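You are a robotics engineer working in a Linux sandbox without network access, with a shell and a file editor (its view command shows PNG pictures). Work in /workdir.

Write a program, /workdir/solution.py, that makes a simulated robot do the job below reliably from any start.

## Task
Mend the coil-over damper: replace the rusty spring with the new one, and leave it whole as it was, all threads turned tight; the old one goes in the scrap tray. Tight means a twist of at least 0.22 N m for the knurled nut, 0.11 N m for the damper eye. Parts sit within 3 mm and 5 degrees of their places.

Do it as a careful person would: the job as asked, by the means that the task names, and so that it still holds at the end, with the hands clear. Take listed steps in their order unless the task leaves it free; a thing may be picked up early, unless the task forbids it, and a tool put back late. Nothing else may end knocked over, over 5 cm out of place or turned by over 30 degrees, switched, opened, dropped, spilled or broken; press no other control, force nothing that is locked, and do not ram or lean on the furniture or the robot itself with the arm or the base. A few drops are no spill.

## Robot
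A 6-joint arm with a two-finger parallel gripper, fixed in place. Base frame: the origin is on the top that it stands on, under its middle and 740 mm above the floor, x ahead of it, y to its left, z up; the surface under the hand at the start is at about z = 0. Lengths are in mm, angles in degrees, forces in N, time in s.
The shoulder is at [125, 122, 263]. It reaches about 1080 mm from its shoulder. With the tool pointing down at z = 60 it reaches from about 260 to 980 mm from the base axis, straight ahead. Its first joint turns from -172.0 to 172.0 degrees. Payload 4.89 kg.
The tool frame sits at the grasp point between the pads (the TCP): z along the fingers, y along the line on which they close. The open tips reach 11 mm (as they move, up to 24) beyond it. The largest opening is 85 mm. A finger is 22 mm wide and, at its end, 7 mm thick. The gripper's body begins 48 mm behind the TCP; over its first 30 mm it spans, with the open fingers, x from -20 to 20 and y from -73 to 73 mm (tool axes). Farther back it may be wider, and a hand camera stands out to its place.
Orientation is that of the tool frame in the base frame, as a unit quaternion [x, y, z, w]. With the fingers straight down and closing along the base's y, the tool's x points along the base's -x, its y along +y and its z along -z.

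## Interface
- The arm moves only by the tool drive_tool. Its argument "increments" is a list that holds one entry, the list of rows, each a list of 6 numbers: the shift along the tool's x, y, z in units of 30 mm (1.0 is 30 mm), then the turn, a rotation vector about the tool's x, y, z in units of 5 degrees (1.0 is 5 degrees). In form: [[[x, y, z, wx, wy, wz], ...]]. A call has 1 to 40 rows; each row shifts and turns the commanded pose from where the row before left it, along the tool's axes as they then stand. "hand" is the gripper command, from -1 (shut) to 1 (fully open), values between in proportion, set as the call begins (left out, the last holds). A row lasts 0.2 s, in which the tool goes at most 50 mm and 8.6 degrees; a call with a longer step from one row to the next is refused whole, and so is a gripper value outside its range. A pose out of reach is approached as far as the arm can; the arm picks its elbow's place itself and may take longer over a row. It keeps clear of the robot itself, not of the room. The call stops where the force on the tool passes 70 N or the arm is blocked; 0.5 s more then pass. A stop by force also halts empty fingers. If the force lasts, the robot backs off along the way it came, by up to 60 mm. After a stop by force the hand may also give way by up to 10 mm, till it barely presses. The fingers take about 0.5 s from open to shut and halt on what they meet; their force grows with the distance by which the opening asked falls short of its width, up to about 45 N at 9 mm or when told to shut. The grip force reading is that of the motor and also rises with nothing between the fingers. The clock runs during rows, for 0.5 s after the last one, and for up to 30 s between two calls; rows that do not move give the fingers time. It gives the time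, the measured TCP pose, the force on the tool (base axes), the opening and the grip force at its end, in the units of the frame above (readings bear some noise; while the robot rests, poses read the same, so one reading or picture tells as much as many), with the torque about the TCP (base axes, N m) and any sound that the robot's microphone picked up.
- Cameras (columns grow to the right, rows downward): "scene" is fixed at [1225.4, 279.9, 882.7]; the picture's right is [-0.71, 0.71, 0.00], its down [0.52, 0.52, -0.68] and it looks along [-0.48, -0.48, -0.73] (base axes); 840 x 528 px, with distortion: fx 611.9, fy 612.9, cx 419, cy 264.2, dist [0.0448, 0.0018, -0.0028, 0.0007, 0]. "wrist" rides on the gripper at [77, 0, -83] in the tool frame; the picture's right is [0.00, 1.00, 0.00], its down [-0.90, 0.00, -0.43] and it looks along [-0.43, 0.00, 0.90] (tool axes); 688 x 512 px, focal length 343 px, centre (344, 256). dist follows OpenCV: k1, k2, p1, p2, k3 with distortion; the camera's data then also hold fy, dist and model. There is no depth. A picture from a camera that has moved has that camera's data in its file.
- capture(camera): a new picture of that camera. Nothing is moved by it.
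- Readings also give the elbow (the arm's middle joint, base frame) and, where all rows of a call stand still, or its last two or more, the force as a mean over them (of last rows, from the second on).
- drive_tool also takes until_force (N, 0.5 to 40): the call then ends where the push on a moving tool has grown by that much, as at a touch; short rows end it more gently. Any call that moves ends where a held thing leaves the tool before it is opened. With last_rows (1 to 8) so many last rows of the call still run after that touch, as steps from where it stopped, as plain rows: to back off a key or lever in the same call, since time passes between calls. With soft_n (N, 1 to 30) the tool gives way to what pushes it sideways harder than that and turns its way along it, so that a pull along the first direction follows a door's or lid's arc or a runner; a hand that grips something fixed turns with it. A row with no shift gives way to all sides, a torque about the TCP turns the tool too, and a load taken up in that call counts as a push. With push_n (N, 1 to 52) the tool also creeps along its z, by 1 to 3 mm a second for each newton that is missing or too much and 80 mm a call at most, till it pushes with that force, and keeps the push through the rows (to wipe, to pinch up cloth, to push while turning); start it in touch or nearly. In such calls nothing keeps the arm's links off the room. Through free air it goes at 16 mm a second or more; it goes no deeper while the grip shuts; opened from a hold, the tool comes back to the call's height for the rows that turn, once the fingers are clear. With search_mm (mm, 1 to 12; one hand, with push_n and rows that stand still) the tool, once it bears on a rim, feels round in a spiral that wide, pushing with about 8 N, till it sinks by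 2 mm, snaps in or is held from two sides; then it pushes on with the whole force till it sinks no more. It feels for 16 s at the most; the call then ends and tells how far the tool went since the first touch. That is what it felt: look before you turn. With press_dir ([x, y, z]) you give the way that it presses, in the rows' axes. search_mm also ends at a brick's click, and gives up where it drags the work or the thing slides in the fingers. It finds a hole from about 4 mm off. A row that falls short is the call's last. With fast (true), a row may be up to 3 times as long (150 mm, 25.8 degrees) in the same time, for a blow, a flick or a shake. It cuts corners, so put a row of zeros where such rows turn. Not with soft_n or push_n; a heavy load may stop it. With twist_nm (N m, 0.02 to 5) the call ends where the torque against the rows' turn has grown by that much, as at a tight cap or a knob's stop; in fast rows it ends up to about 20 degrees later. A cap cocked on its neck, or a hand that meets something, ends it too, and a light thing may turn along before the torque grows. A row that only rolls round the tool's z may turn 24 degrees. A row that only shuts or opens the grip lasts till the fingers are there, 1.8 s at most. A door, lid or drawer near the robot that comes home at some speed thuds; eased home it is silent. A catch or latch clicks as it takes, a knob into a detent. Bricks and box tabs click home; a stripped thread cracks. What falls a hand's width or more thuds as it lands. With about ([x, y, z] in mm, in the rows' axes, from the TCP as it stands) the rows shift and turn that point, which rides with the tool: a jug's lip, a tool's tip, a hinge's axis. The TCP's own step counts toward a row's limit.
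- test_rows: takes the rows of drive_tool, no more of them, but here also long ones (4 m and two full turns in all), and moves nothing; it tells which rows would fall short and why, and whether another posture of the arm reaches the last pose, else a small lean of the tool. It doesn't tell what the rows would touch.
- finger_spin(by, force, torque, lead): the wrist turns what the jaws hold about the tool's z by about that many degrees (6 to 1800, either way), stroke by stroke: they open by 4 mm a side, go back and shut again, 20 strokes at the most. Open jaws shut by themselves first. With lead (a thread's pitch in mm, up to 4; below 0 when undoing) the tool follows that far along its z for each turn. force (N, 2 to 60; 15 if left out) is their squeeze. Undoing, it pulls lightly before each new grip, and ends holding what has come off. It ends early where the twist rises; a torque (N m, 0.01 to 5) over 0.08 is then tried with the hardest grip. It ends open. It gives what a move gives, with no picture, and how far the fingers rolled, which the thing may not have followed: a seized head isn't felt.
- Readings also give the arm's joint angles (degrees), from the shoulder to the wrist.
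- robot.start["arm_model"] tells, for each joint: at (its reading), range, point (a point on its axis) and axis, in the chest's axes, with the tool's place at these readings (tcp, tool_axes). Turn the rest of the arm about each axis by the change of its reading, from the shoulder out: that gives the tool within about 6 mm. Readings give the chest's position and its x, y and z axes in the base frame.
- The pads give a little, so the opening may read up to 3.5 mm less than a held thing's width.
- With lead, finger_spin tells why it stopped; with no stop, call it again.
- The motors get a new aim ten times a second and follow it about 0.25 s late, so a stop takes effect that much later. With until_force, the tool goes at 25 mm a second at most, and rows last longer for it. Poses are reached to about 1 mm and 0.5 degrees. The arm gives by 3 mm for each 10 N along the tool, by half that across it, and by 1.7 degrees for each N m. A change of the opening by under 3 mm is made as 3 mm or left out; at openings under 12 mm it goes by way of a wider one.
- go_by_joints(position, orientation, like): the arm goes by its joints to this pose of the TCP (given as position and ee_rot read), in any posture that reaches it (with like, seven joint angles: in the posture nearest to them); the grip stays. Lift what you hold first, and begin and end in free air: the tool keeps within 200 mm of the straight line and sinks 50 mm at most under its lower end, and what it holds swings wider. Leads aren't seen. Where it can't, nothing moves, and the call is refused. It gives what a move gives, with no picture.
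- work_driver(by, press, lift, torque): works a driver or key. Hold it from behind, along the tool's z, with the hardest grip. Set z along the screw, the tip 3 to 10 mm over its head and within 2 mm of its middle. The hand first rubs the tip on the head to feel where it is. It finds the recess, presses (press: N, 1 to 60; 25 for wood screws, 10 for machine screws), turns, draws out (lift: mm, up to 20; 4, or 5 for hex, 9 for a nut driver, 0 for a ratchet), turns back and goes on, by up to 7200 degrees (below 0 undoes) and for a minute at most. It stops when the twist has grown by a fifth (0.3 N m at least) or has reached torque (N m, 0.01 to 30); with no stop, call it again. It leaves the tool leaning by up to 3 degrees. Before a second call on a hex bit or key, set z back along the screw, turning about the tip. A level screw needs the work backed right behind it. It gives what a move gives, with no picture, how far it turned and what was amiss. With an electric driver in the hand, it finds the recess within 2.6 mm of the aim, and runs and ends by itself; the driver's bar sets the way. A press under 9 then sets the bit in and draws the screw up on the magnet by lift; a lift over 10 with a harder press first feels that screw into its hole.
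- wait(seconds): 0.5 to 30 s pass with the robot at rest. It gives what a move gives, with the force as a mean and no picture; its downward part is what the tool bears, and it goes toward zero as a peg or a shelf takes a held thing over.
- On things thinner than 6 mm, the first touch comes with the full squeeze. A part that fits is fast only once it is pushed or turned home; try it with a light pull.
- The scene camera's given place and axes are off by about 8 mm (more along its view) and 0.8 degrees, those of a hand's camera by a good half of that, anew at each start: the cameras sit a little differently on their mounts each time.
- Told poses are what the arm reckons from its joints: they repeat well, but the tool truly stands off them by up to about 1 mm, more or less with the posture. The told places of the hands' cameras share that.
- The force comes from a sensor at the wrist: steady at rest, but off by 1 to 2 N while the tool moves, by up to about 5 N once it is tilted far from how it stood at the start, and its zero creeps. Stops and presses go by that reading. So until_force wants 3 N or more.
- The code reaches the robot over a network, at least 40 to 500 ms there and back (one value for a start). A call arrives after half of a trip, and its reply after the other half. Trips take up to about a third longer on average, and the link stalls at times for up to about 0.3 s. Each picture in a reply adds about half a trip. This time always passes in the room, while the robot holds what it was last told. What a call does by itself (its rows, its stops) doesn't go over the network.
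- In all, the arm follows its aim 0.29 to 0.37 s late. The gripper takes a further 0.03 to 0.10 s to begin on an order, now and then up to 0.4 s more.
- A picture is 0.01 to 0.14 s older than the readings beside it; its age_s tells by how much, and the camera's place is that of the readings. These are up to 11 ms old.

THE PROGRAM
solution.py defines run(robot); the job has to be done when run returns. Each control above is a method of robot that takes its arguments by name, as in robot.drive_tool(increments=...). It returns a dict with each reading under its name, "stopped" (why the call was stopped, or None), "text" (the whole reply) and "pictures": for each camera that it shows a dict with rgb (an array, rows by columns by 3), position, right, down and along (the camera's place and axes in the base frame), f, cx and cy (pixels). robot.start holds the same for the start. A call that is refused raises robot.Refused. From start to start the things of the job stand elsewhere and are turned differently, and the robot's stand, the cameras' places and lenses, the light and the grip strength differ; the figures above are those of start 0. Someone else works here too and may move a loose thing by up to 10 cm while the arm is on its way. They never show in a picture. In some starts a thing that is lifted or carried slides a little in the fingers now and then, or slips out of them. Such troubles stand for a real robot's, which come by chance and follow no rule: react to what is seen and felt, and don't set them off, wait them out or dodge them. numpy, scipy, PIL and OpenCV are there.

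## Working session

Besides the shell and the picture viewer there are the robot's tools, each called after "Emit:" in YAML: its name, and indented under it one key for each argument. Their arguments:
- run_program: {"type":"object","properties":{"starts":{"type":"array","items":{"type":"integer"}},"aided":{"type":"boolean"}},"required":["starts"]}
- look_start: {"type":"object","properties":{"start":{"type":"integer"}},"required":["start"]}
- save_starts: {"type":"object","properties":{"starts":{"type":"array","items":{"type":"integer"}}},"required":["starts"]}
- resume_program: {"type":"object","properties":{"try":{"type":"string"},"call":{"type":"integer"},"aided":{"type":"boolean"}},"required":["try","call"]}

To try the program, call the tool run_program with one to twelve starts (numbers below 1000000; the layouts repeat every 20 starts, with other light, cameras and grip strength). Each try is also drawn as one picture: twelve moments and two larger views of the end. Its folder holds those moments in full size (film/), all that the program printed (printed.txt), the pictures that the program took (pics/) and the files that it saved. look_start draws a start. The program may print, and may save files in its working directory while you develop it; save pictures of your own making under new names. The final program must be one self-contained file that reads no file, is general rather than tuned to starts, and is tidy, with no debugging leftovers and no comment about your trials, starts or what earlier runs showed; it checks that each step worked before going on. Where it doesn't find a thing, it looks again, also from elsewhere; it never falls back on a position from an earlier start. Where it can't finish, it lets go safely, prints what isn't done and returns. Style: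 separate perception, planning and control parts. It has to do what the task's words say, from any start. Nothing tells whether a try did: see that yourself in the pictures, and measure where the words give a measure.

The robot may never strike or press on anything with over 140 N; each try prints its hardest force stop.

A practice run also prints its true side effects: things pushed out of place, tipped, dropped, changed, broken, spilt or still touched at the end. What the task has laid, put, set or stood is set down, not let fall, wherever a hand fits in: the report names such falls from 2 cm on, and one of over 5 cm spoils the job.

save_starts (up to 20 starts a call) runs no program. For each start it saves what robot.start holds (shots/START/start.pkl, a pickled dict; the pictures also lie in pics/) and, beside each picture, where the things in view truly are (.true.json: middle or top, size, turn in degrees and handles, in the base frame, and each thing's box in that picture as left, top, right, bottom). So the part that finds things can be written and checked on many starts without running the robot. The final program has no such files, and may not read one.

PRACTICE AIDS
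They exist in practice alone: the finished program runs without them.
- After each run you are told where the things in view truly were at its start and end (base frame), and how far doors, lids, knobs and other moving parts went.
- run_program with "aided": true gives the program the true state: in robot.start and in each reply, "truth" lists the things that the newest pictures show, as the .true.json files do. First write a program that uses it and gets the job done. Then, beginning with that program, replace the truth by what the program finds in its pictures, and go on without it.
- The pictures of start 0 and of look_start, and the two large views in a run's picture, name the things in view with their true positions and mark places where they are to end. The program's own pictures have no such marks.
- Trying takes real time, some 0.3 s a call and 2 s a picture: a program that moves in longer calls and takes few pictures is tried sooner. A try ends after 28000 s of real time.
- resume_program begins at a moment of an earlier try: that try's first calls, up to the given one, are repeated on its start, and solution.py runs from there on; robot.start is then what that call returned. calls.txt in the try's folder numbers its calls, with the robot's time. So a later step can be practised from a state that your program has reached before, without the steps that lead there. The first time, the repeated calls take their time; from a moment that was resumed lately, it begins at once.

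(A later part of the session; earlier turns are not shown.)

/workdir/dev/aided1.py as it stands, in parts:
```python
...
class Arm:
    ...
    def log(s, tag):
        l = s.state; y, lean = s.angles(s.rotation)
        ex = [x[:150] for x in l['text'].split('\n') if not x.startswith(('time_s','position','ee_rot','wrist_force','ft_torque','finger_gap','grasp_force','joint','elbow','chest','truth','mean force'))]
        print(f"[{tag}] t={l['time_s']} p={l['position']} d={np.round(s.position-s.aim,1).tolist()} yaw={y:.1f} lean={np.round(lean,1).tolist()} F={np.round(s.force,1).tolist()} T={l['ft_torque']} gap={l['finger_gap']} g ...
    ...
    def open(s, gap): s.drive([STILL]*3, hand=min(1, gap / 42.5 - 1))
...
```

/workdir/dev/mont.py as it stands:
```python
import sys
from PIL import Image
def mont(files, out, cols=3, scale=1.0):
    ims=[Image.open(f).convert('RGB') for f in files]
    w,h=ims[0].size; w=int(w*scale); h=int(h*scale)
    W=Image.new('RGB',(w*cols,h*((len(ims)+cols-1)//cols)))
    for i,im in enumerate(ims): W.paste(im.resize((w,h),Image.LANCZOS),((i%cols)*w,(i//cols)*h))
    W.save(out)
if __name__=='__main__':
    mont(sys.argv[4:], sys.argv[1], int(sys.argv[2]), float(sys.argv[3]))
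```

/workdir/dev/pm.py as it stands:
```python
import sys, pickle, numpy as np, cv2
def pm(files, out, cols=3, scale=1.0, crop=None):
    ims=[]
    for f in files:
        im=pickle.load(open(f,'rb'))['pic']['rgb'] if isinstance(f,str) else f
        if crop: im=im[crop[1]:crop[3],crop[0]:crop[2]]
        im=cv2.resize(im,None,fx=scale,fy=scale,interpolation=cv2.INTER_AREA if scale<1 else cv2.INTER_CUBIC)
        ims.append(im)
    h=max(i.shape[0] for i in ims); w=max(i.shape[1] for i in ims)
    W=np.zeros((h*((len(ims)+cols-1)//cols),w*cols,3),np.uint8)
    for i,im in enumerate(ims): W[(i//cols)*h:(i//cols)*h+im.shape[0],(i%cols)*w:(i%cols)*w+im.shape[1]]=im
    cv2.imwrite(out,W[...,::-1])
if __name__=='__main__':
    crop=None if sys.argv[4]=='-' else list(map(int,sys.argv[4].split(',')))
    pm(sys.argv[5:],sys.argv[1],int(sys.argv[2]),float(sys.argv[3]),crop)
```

View /workdir/pics/m.png

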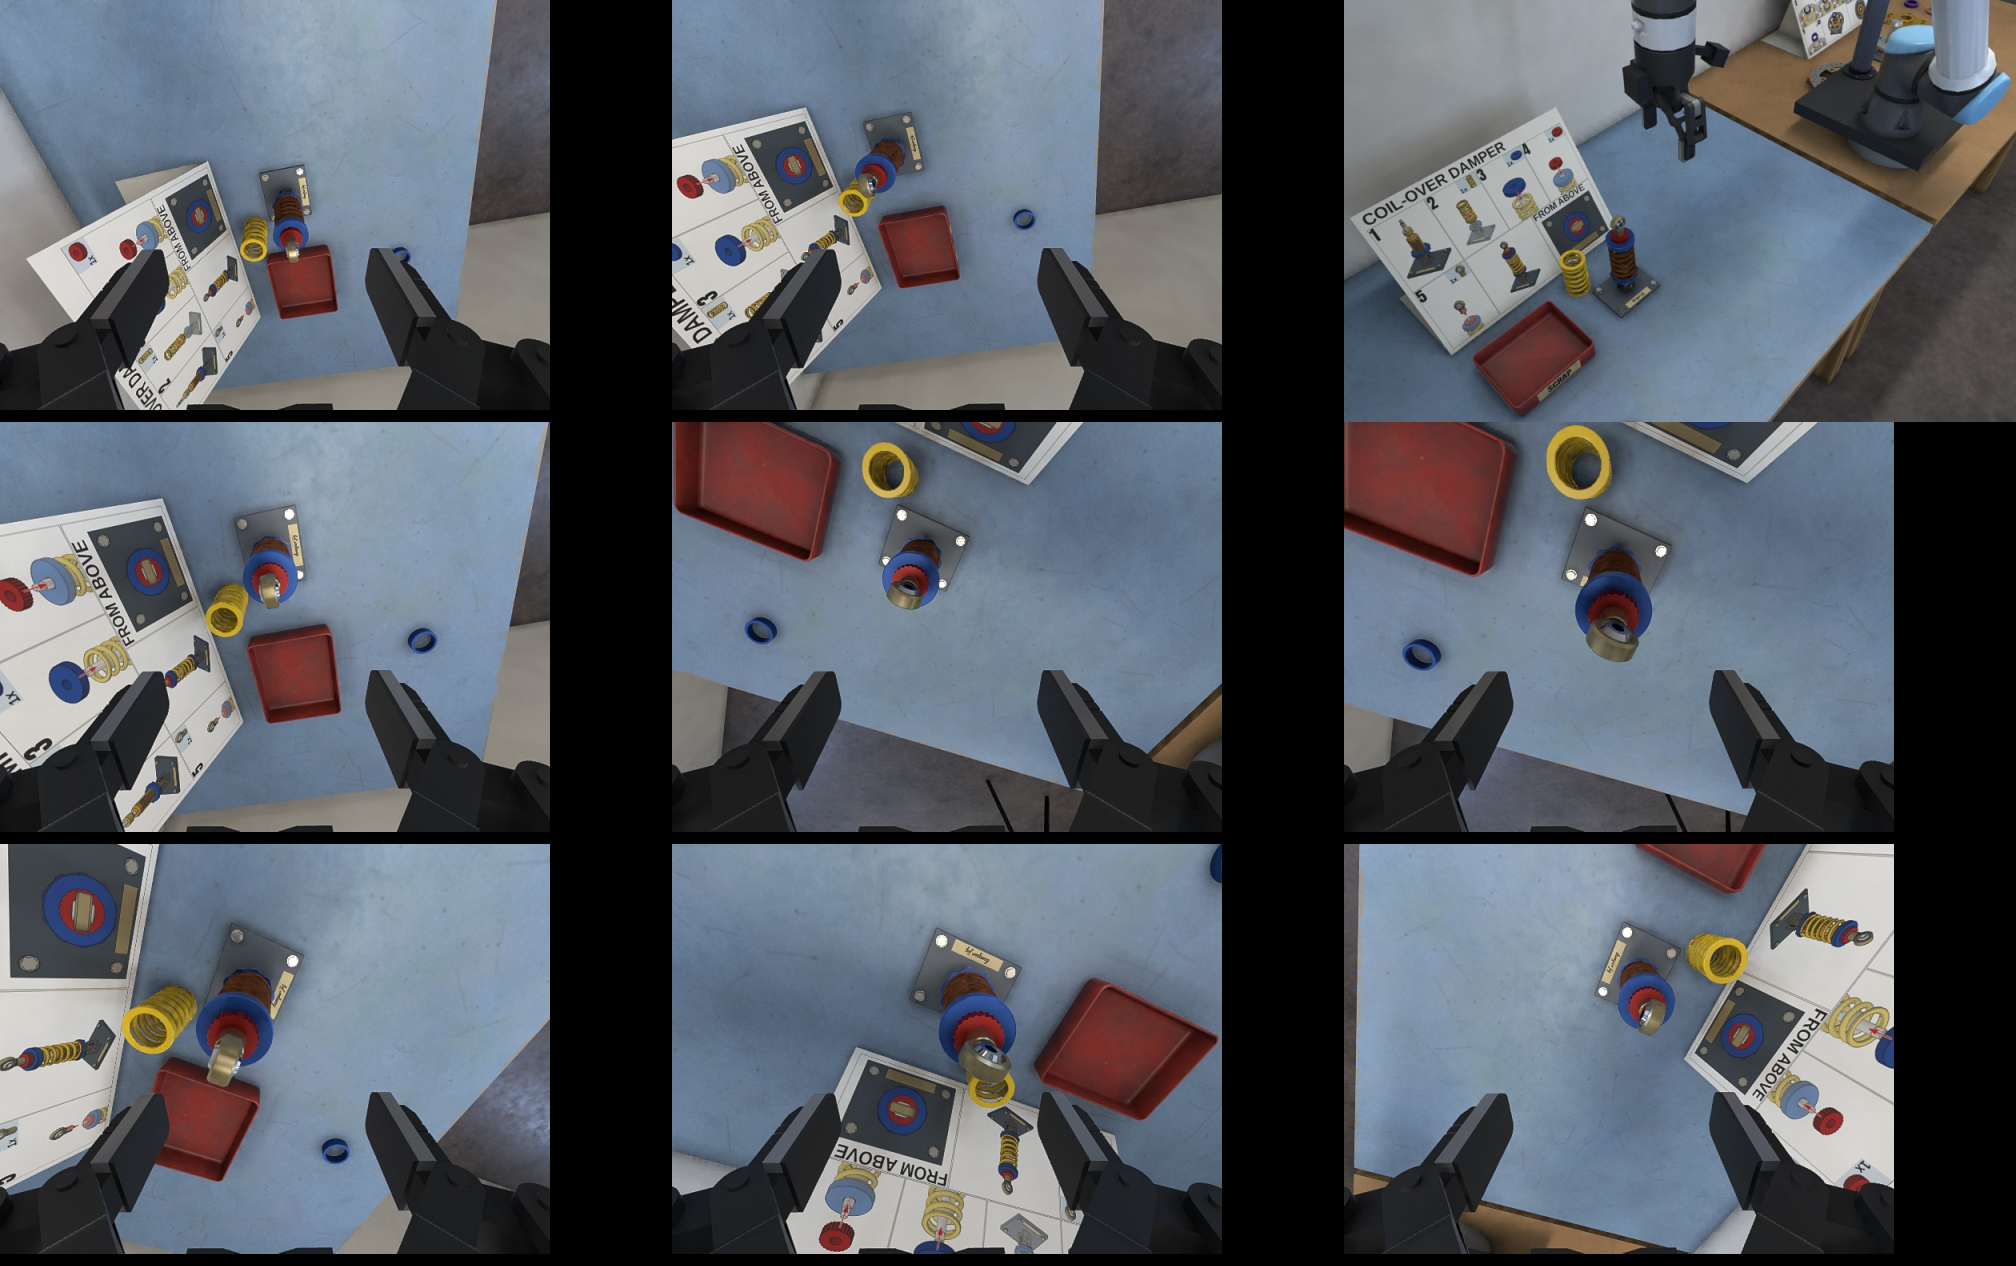

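View /workdir/pics/m2.png

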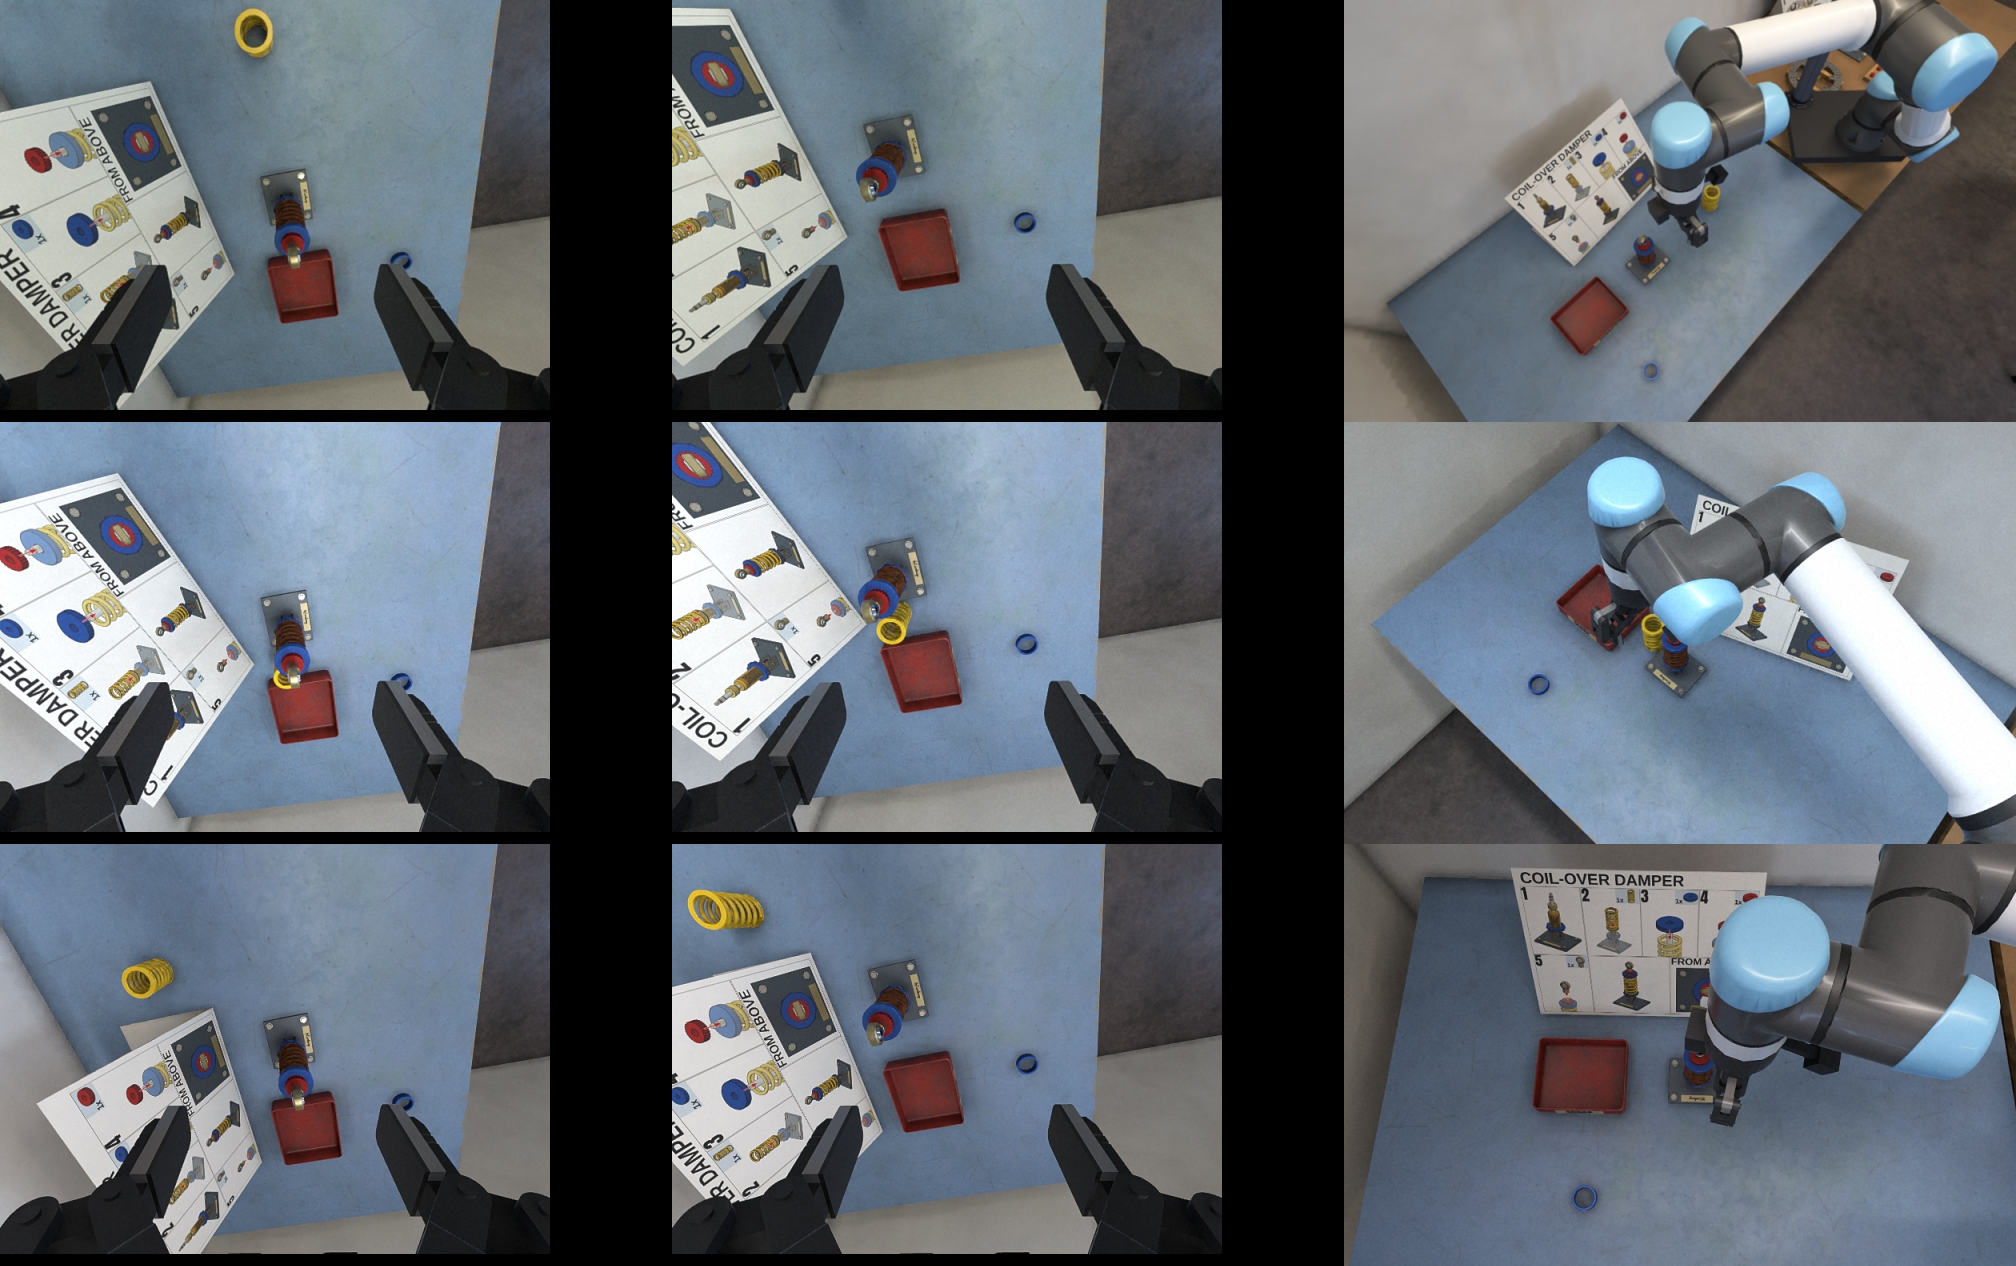

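```bash
cd /workdir; python dev/mont.py pics/m.png 5 0.58 $(for i in $(seq 0 19); do echo shots/$i/pics/000_wrist.png; done); python - <<'E'
import pickle, json, numpy as np, glob
for i in range(20):
    s=pickle.load(open(f'shots/{i}/start.pkl','rb'))
    T={}
    for f in glob.glob(f'shots/{i}/pics/*.true.json'):
        for t in json.load(open(f))['things']: T[t['name']]=t
    d=np.array(T['spring retainer']['centre'][:2]) if 'spring retainer' in T else None
    print(i, s['position'], s['ee_rot'], 'damper',d, 'new', T.get('new spring',{}).get('centre'), 'tray', T.get('scrap tray',{}).get('top'), [k for k in T if k not in ('new spring','spring retainer','knurled nut','damper eye','rusty spring','scrap tray')])
E
```

```text
0 [530.0, -99.7, 467.7] [0.0, 1.0, 0.0, 0.0] damper [ 810. -155.] new [620.0, -234.0, 45.0] tray [1030.0, -155.0, 4.0] []
1 [424.0, 131.3, 489.8] [0.001, 1.0, 0.0, 0.0] damper [ 810. -155.] new [873.0, -232.0, 45.0] tray [1030.0, -155.0, 4.0] []
2 [413.6, -354.6, 448.9] [0.0, 1.0, 0.0, 0.0] damper [ 810. -155.] new [726.0, -62.0, 45.0] tray [1030.0, -155.0, 4.0] []
3 [444.9, -246.1, 430.9] [0.0, 1.0, 0.0, 0.001] damper [ 810. -205.] new [688.0, -204.0, 45.0] tray [1030.0, -205.0, 4.0] []
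4 [444.2, 73.0, 407.0] [0.0, 1.0, 0.0, 0.0] damper [ 760. -155.] new [574.0, -364.0, 45.0] tray [980.0, -155.0, 4.0] []
5 [461.8, 227.8, 462.2] [0.0, 1.0, 0.001, 0.001] damper [ 810. -155.] new [680.0, -186.0, 45.0] tray [1030.0, -155.0, 4.0] []
6 [542.4, -207.4, 441.3] [0.0, 1.0, 0.0, 0.0] damper [ 810. -155.] new [652.0, -125.0, 45.0] tray [1030.0, -155.0, 4.0] []
7 [303.7, -432.9, 411.1] [0.0, 1.0, 0.0, 0.0] damper [ 760. -155.] new [631.0, -202.0, 45.0] tray [980.0, -155.0, 4.0] []
8 [108.8, -518.4, 481.0] [0.0, 1.0, 0.0, 0.0] damper [ 463. -682.] new [265.0, -485.0, 45.0] tray [619.0, -838.0, 4.0] []
9 [493.7, 232.6, 442.8] [-0.001, 1.0, 0.001, 0.001] damper [ 810. -155.] new [856.0, -249.0, 45.0] tray [1030.0, -155.0, 4.0] []
10 [320.2, -460.0, 446.9] [0.0, 1.0, 0.0, 0.0] damper [ 810. -155.] new [602.0, -58.0, 45.0] tray [1030.0, -155.0, 4.0] []
11 [499.7, -122.0, 398.9] [-0.001, 1.0, 0.0, -0.001] damper [ 810. -155.] new [747.0, -263.0, 45.0] tray [1030.0, -155.0, 4.0] []
12 [558.8, -37.1, 403.9] [0.0, 1.0, 0.0, 0.0] damper [ 760. -155.] new [790.0, -37.0, 45.0] tray [980.0, -155.0, 4.0] []
13 [517.5, 340.2, 403.1] [-0.001, 1.0, 0.001, 0.0] damper [ 810. -155.] new [660.0, -103.0, 45.0] tray [1030.0, -155.0, 4.0] []
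14 [531.1, 211.8, 418.6] [0.0, 1.0, 0.001, 0.001] damper [ 760. -155.] new [667.0, -92.0, 45.0] tray [980.0, -155.0, 4.0] []
15 [484.9, 327.2, 466.4] [0.002, 1.0, 0.001, -0.002] damper [ 810. -155.] new [890.0, -174.0, 45.0] tray [1030.0, -155.0, 4.0] []
16 [414.2, -201.9, 499.4] [0.0, 1.0, -0.001, -0.003] damper [ 810. -155.] new [722.0, -128.0, 45.0] tray [1030.0, -155.0, 4.0] []
17 [210.0, -398.3, 485.8] [0.001, 1.0, 0.001, -0.001] damper [ 463. -682.] new [317.0, -496.0, 45.0] tray [619.0, -838.0, 4.0] []
18 [489.6, -344.3, 473.8] [0.0, 1.0, 0.0, 0.0] damper [ 810. -205.] new [760.0, -33.0, 45.0] tray [1030.0, -205.0, 4.0] []
19 [445.0, 64.5, 452.8] [0.0, 1.0, 0.0, 0.001] damper [ 760. -255.] new [814.0, -69.0, 45.0] tray [980.0, -255.0, 4.0] []
```

View /workdir/pics/m.png

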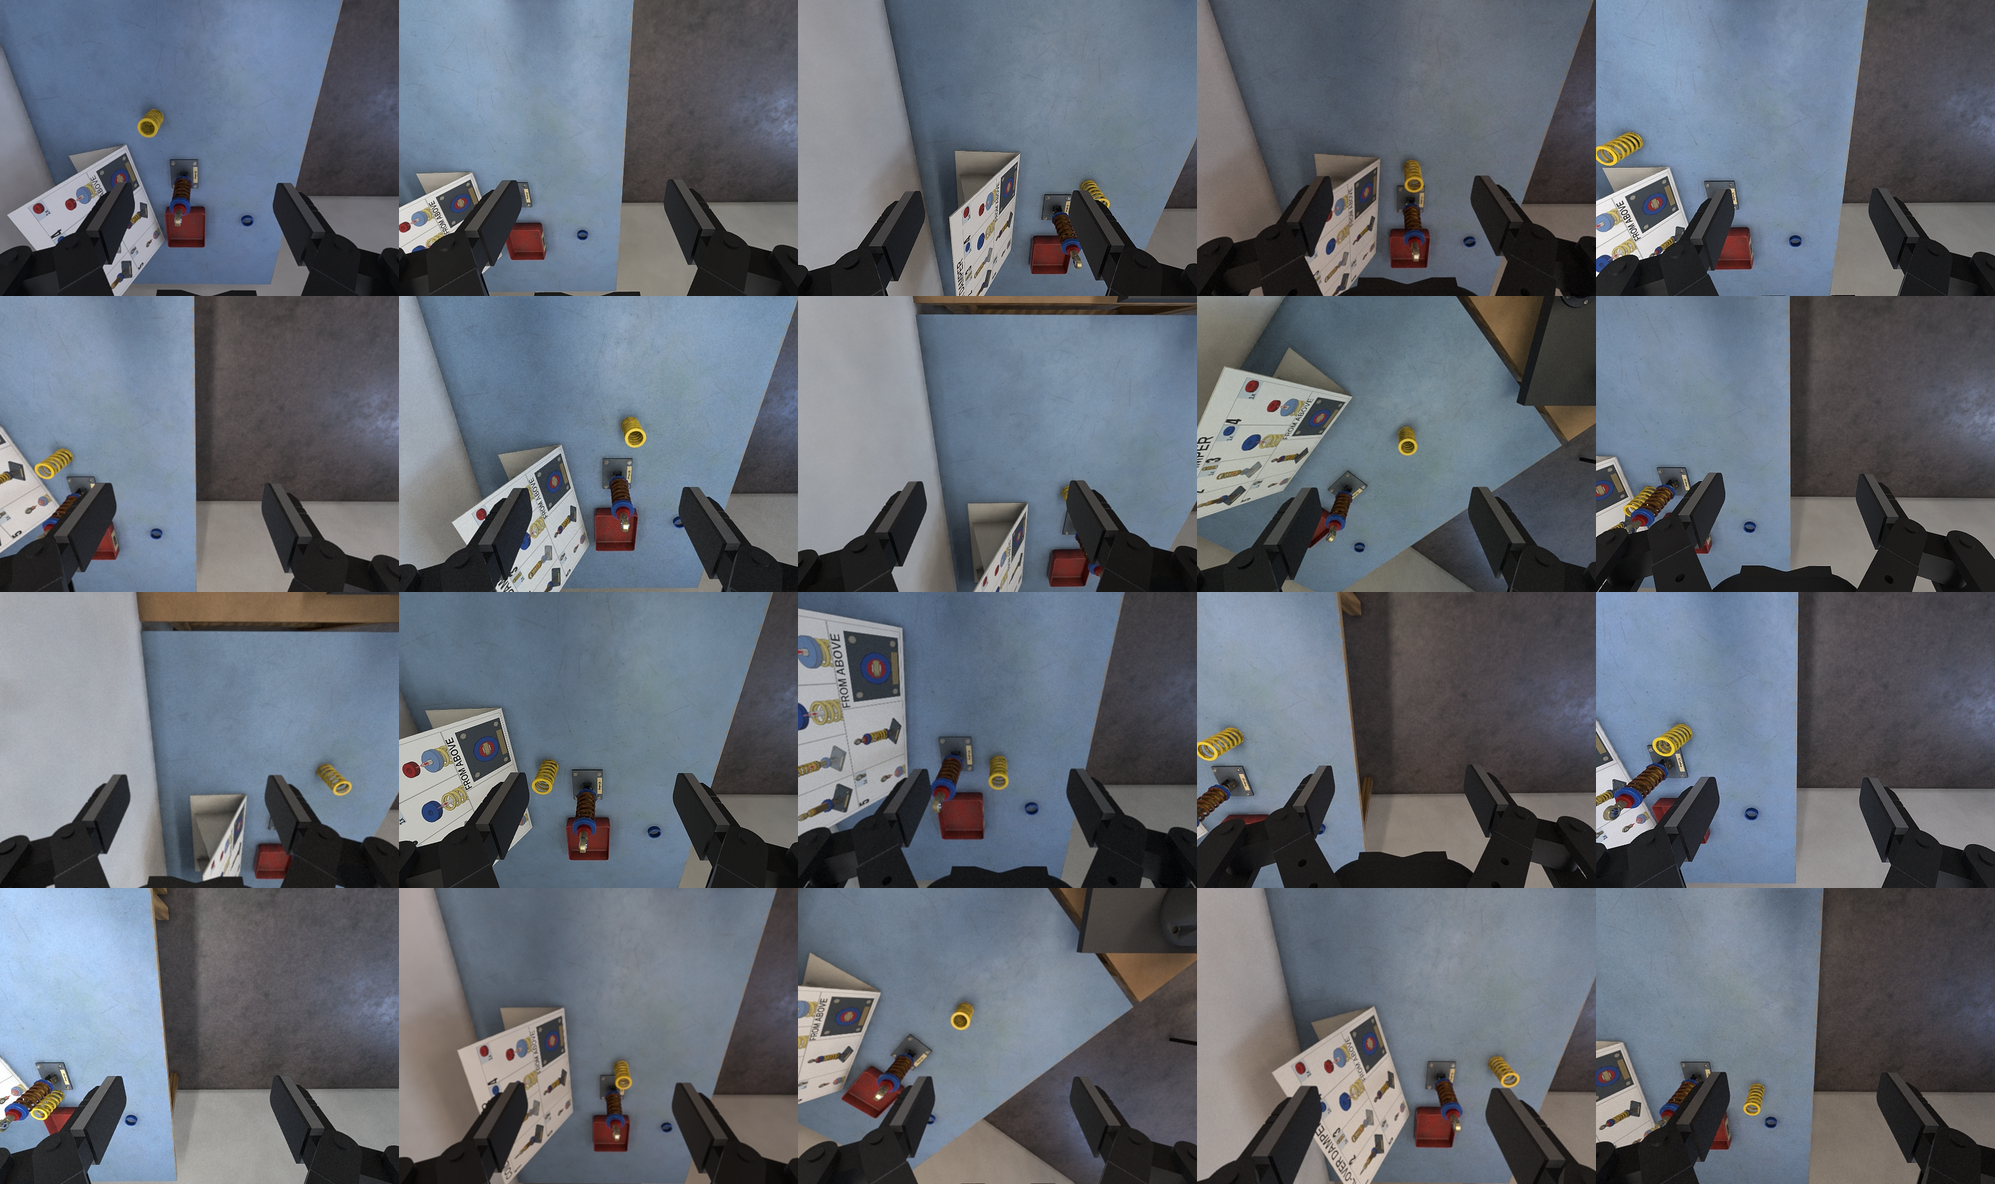

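```bash
cd /workdir; python dev/mont.py pics/m.png 4 0.58 $(for i in $(seq 0 19); do echo shots/$i/pics/000_scene.png; done); cat shots/3/pics/000_scene.json; echo; python - <<'E'
import pickle
s=pickle.load(open('shots/3/start.pkl','rb'))
print(s.keys()); print({k:(v if k!='rgb' else v.shape) for k,v in s['pictures']['scene'].items()}); print(s['arm_model'])
E
```

```text
{"position": [872.5, 199.8, 1062.8], "right": [-0.9503, 0.3113, 0.0], "down": [0.2843, 0.8679, -0.4074], "along": [-0.1268, -0.3872, -0.9132], "f": 656.0, "cx": 419.0, "cy": 264.2, "fy": 657.0, "dist": [0.0448, 0.0018, -0.0028, 0.0007, 0], "model": "radial", "age_s": 0.031}
dict_keys(['stopped', 'text', 'time_s', 'position', 'ee_rot', 'wrist_force', 'ft_torque', 'finger_gap', 'grasp_force', 'joint angles', 'elbow', 'chest position', 'chest axes', 'pictures', 'arm_model'])
{'position': array([ 872.5,  199.8, 1062.8]), 'right': array([-0.9503,  0.3113,  0.    ]), 'down': array([ 0.2843,  0.8679, -0.4074]), 'along': array([-0.1268, -0.3872, -0.9132]), 'f': 656.0, 'cx': 419.0, 'cy': 264.2, 'fy': 657.0, 'dist': array([ 0.0448,  0.0018, -0.0028,  0.0007,  0.    ]), 'model': 'radial', 'age_s': 0.031, 'rgb': (528, 840, 3)}
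{'at': [-49.64, -7.46, 0.0, 99.15, 91.75, 89.97, -49.65], 'range': [[-170.0, 170.0], [-95.0, 112.0], [0.0, 0.0], [2.0, 164.0], [-66.0, 273.0], [-170.0, 170.0], [-175.0, 175.0]], 'point': [[60.0, 0.0, 0.0], [165.2, 89.4, 0.0], [165.2, 89.4, 0.0], [29.6, 46.6, 421.4], [283.4, -252.0, 409.8], [380.1, -169.8, 409.8], [445.0, -246.0, 309.9]], 'axis': [[0.0, 0.0, 1.0], [0.762, 0.6476, 0.0], [0.0, 0.0, 0.0], [0.762, 0.6476, 0.0], [-0.762, -0.6476, 0.0], [-0.6476, 0.762, -0.0009], [0.001, -0.0003, -1.0]], 'slides': [False, False, False, False, False, False, False], 'tcp': [445.1, -246.0, 167.9], 'tool_axes': [[-1.0, -0.0002, -0.001], [-0.0002, 1.0, -0.0003], [0.001, -0.0003, -1.0]]}
```

View /workdir/pics/m.png

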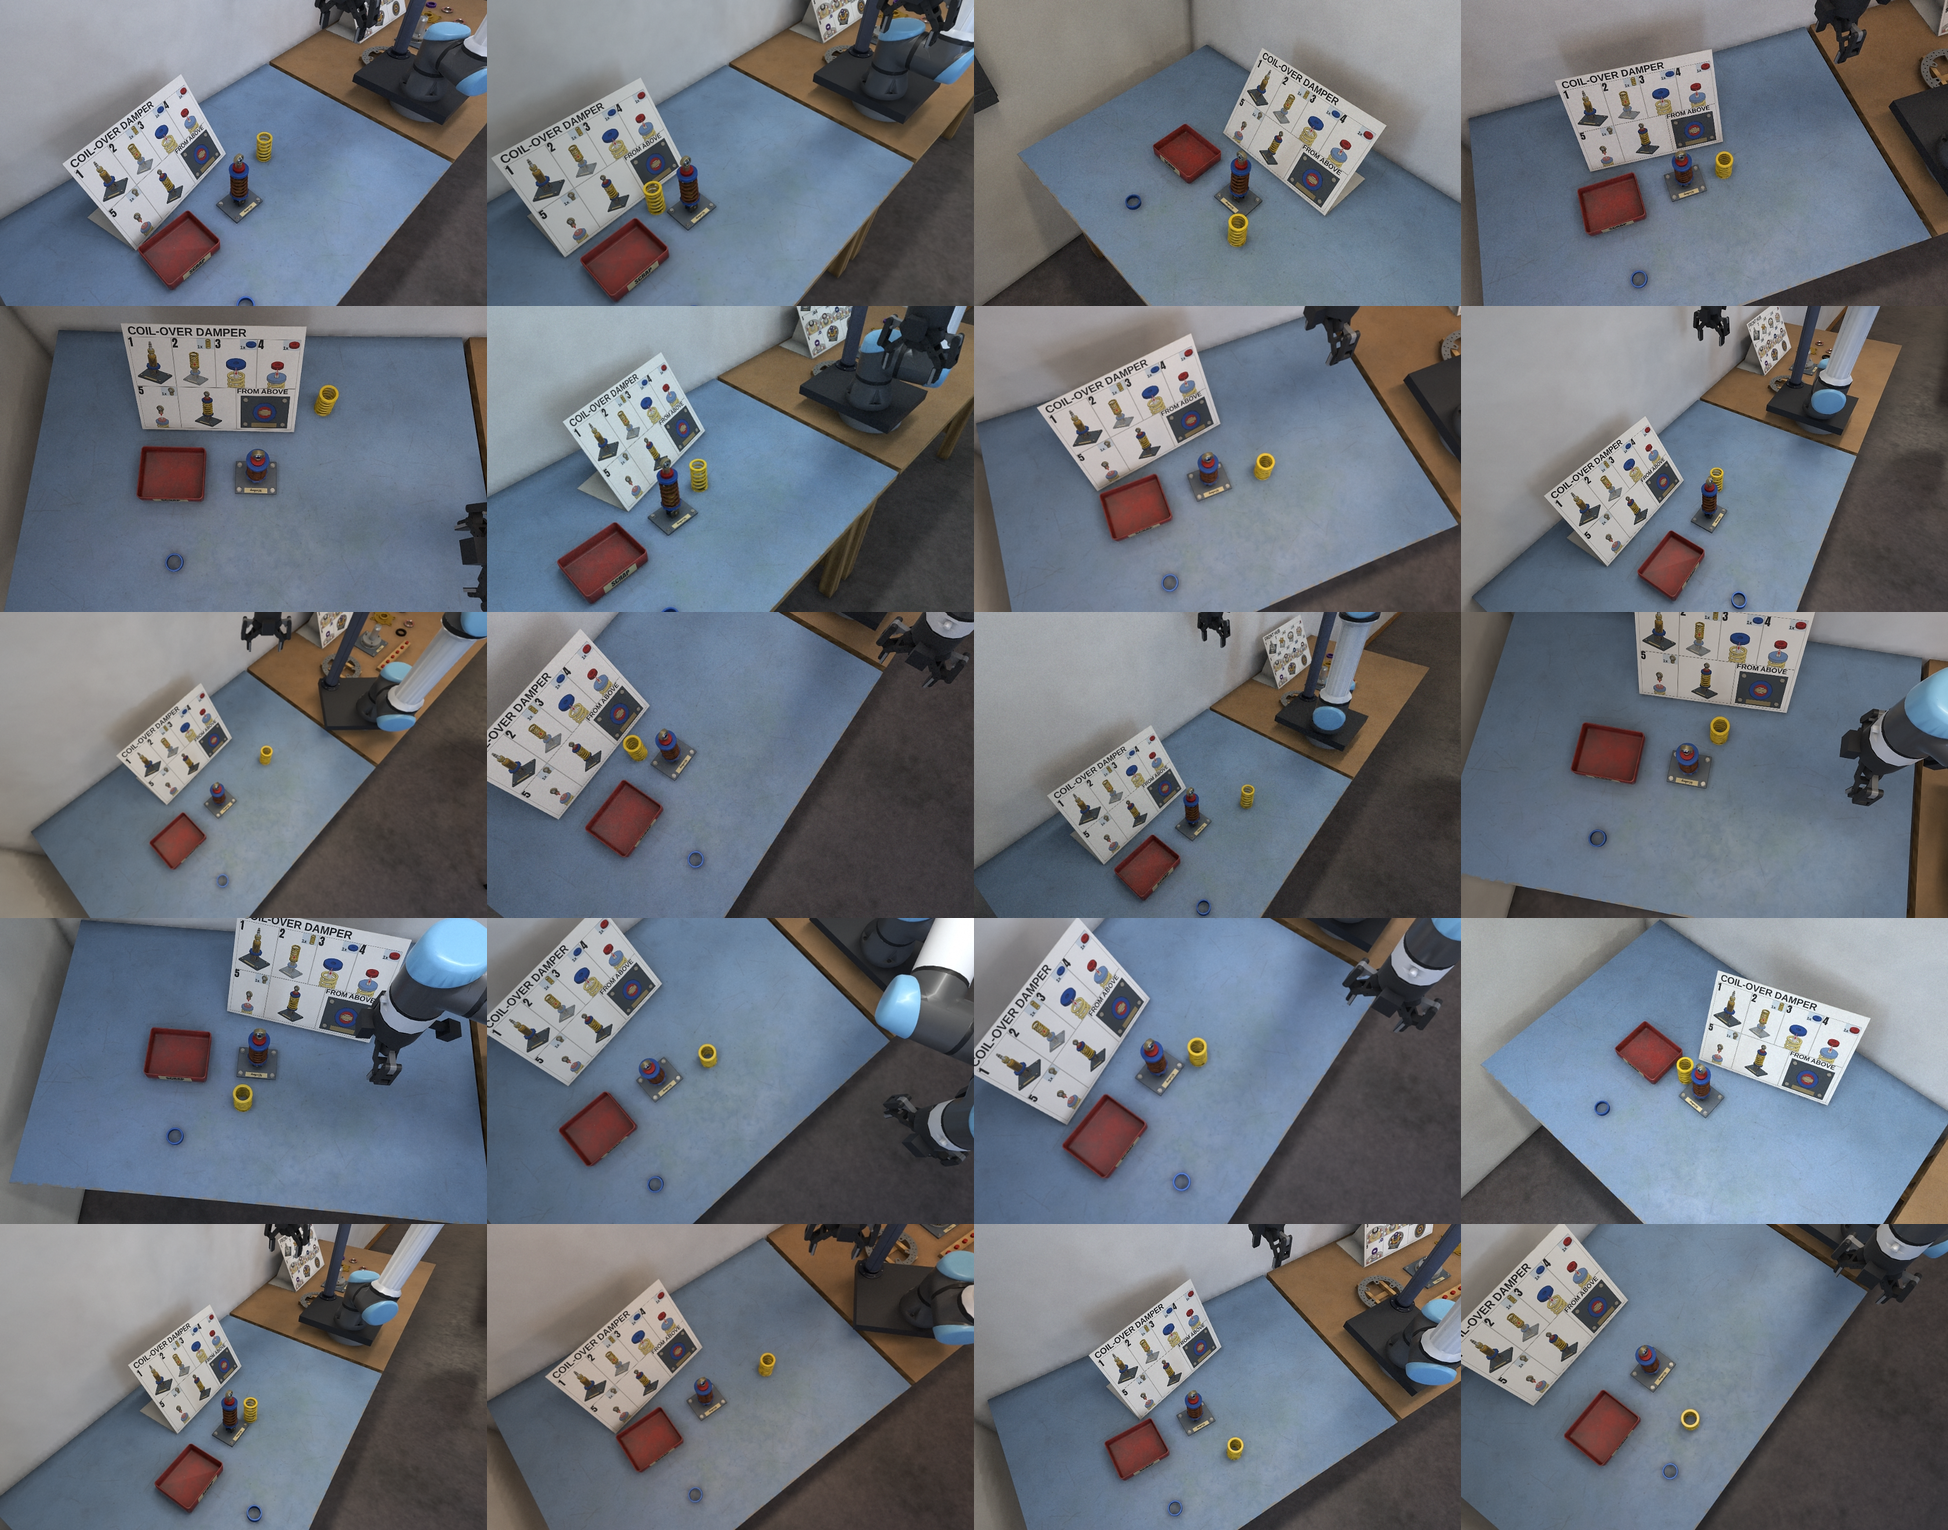

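```bash
cd /workdir; cat > dev/col.py <<'E'
import pickle, json, numpy as np, glob, cv2
def tablecol(rgb):
    a=rgb[::4,::4].reshape(-1,3).astype(float)+4
    u=np.log(a[:,0]/a[:,1]); v=np.log(a[:,2]/a[:,1])
    m=(v-u>0.2)&(v-u<0.9)&(a[:,1]>60)
    return np.median(a[m],0), np.median(u[m]), np.median(v[m]), m.mean(), np.percentile(u[m],[2,98]), np.percentile(v[m],[2,98])
if __name__=='__main__':
  for i in range(20):
    s=pickle.load(open(f'shots/{i}/start.pkl','rb'))
    for c in ('scene','wrist'):
        t=tablecol(s['pictures'][c]['rgb']); print(i,c,t[0],np.round(t[1:4],2),np.round(t[4],2),np.round(t[5],2), end=' | ')
    print()
  for f in sorted(glob.glob('runs/009_start15/*.pkl'))[::3]:
    t=tablecol(pickle.load(open(f,'rb'))['pic']['rgb']); print(f,t[0],np.round(t[1:4],2))
E
python dev/col.py; python dev/pm.py pics/m.png 4 1.5 200,130,500,430 runs/009_start{1,15}/0{06,11,13,14,17,22,25}_*.pkl runs/009_start1/{029,048}*.pkl
```

```text
0 scene [107. 130. 162.] [-0.18  0.21  0.38] [-0.3  -0.11] [0.13 0.25] | 0 wrist [ 97. 117. 149.] [-0.18  0.24  0.54] [-0.21 -0.05] [0.17 0.26] | 
1 scene [111. 134. 156.] [-0.19  0.17  0.35] [-0.33 -0.12] [0.11 0.22] | 1 wrist [128. 150. 173.] [-0.15  0.14  0.46] [-0.18 -0.07] [0.09 0.18] | 
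2 scene [106. 123. 141.] [-0.15  0.13  0.36] [-0.2  -0.11] [0.07 0.18] | 2 wrist [109. 125. 140.] [-0.13  0.13  0.5 ] [-0.18 -0.1 ] [0.08 0.18] | 
3 scene [100. 114. 134.] [-0.12  0.15  0.4 ] [-0.18 -0.07] [0.1 0.2] | 3 wrist [ 86.  95. 108.] [-0.1   0.13  0.22] [-0.13 -0.07] [0.1  0.17] | 
4 scene [101. 115. 135.] [-0.13  0.16  0.63] [-0.18 -0.08] [0.11 0.2 ] | 4 wrist [125. 145. 171.] [-0.15  0.17  0.51] [-0.18 -0.06] [0.12 0.2 ] | 
5 scene [106. 135. 163.] [-0.24  0.19  0.36] [-0.3  -0.13] [0.1  0.24] | 5 wrist [132. 151. 174.] [-0.14  0.15  0.38] [-0.17 -0.09] [0.1  0.19] | 
6 scene [109. 123. 143.] [-0.12  0.14  0.35] [-0.16 -0.08] [0.11 0.19] | 6 wrist [115. 137. 160.] [-0.17  0.16  0.59] [-0.23 -0.08] [0.08 0.22] | 
7 scene [113. 132. 153.] [-0.15  0.14  0.25] [-0.27 -0.1 ] [0.09 0.25] | 7 wrist [114. 133. 153.] [-0.16  0.14  0.47] [-0.19 -0.13] [0.1  0.18] | 
8 scene [102. 117. 131.] [-0.13  0.11  0.17] [-0.39 -0.1 ] [0.09 0.28] | 8 wrist [105. 124. 136.] [-0.17  0.09  0.43] [-0.21 -0.08] [0.05 0.16] | 
9 scene [106. 122. 144.] [-0.15  0.17  0.46] [-0.19 -0.09] [0.11 0.22] | 9 wrist [122. 141. 161.] [-0.14  0.14  0.36] [-0.18 -0.1 ] [0.09 0.17] | 
10 scene [ 97. 115. 133.] [-0.17  0.15  0.25] [-0.31 -0.1 ] [0.08 0.24] | 10 wrist [116. 136. 157.] [-0.16  0.15  0.39] [-0.19 -0.12] [0.1  0.18] | 
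11 scene [ 97. 112. 129.] [-0.13  0.14  0.56] [-0.29 -0.1 ] [0.1  0.17] | 11 wrist [102. 120. 137.] [-0.16  0.13  0.6 ] [-0.19 -0.12] [0.07 0.16] | 
12 scene [ 94. 115. 143.] [-0.19  0.22  0.64] [-0.35 -0.11] [0.14 0.26] | 12 wrist [ 95. 113. 136.] [-0.17  0.18  0.44] [-0.22 -0.08] [0.12 0.23] | 
13 scene [109. 130. 153.] [-0.17  0.17  0.5 ] [-0.32 -0.11] [0.1  0.22] | 13 wrist [134. 149. 169.] [-0.11  0.12  0.19] [-0.15 -0.03] [0.09 0.21] | 
14 scene [117. 139. 168.] [-0.17  0.2   0.48] [-0.21 -0.1 ] [0.13 0.24] | 14 wrist [126. 148. 177.] [-0.16  0.19  0.4 ] [-0.2  -0.05] [0.13 0.23] | 
15 scene [137. 165. 196.] [-0.18  0.17  0.47] [-0.23 -0.12] [0.11 0.22] | 15 wrist [167. 195. 226.] [-0.16  0.16  0.34] [-0.2  -0.06] [0.11 0.19] | 
16 scene [103. 120. 138.] [-0.15  0.13  0.25] [-0.29 -0.1 ] [0.08 0.24] | 16 wrist [ 97. 107. 121.] [-0.1   0.12  0.16] [-0.12 -0.08] [0.1  0.14] | 
17 scene [ 97. 108. 122.] [-0.1   0.12  0.1 ] [-0.37 -0.08] [0.08 0.3 ] | 17 wrist [111. 125. 142.] [-0.12  0.12  0.29] [-0.15 -0.08] [0.1  0.18] | 
18 scene [111. 130. 153.] [-0.15  0.16  0.36] [-0.31 -0.1 ] [0.09 0.28] | 18 wrist [ 99. 110. 124.] [-0.1   0.12  0.14] [-0.14 -0.08] [0.09 0.16] | 
19 scene [113. 129. 148.] [-0.13  0.13  0.4 ] [-0.18 -0.09] [0.09 0.19] | 19 wrist [118. 133. 149.] [-0.12  0.12  0.26] [-0.15 -0.05] [0.09 0.19] | 
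runs/009_start15/001_survey.pkl [141. 167. 195.] [-0.16  0.16  0.48]
runs/009_start15/004_cal.pkl [124. 147. 172.] [-0.17  0.17  0.51]
runs/009_start15/007_cal.pkl [119. 141. 164.] [-0.17  0.16  0.61]
runs/009_start15/010_cal.pkl [130. 154. 179.] [-0.17  0.16  0.62]
runs/009_start15/013_over_eye.pkl [122. 146. 170.] [-0.17  0.16  0.79]
runs/009_start15/016_over_nut.pkl [124. 146. 170.] [-0.17  0.16  0.71]
runs/009_start15/019_over_ret.pkl [123. 146. 170.] [-0.17  0.16  0.73]
runs/009_start15/022_held_old.pkl [128. 152. 179.] [-0.17  0.17  0.35]
runs/009_start15/025_bare.pkl [113. 134. 158.] [-0.17  0.17  0.52]
runs/009_start15/028_grip_new.pkl [114. 136. 162.] [-0.16  0.16  0.42]
runs/009_start15/031_fitted_new.pkl [139. 163. 187.] [-0.16  0.16  0.53]
runs/009_start15/034_grip_ret.pkl [111. 133. 156.] [-0.18  0.16  0.8 ]
runs/009_start15/037_fitted_ret.pkl [125. 148. 173.] [-0.17  0.17  0.53]
runs/009_start15/040_grip_nut.pkl [100. 118. 137.] [-0.17  0.15  0.65]
runs/009_start15/043_fitted_nut.pkl [111. 132. 156.] [-0.17  0.17  0.54]
runs/009_start15/046_grip_eye.pkl [105. 127. 148.] [-0.18  0.16  0.79]
runs/009_start15/049_fitted_eye.pkl [119. 141. 166.] [-0.17  0.16  0.53]
```

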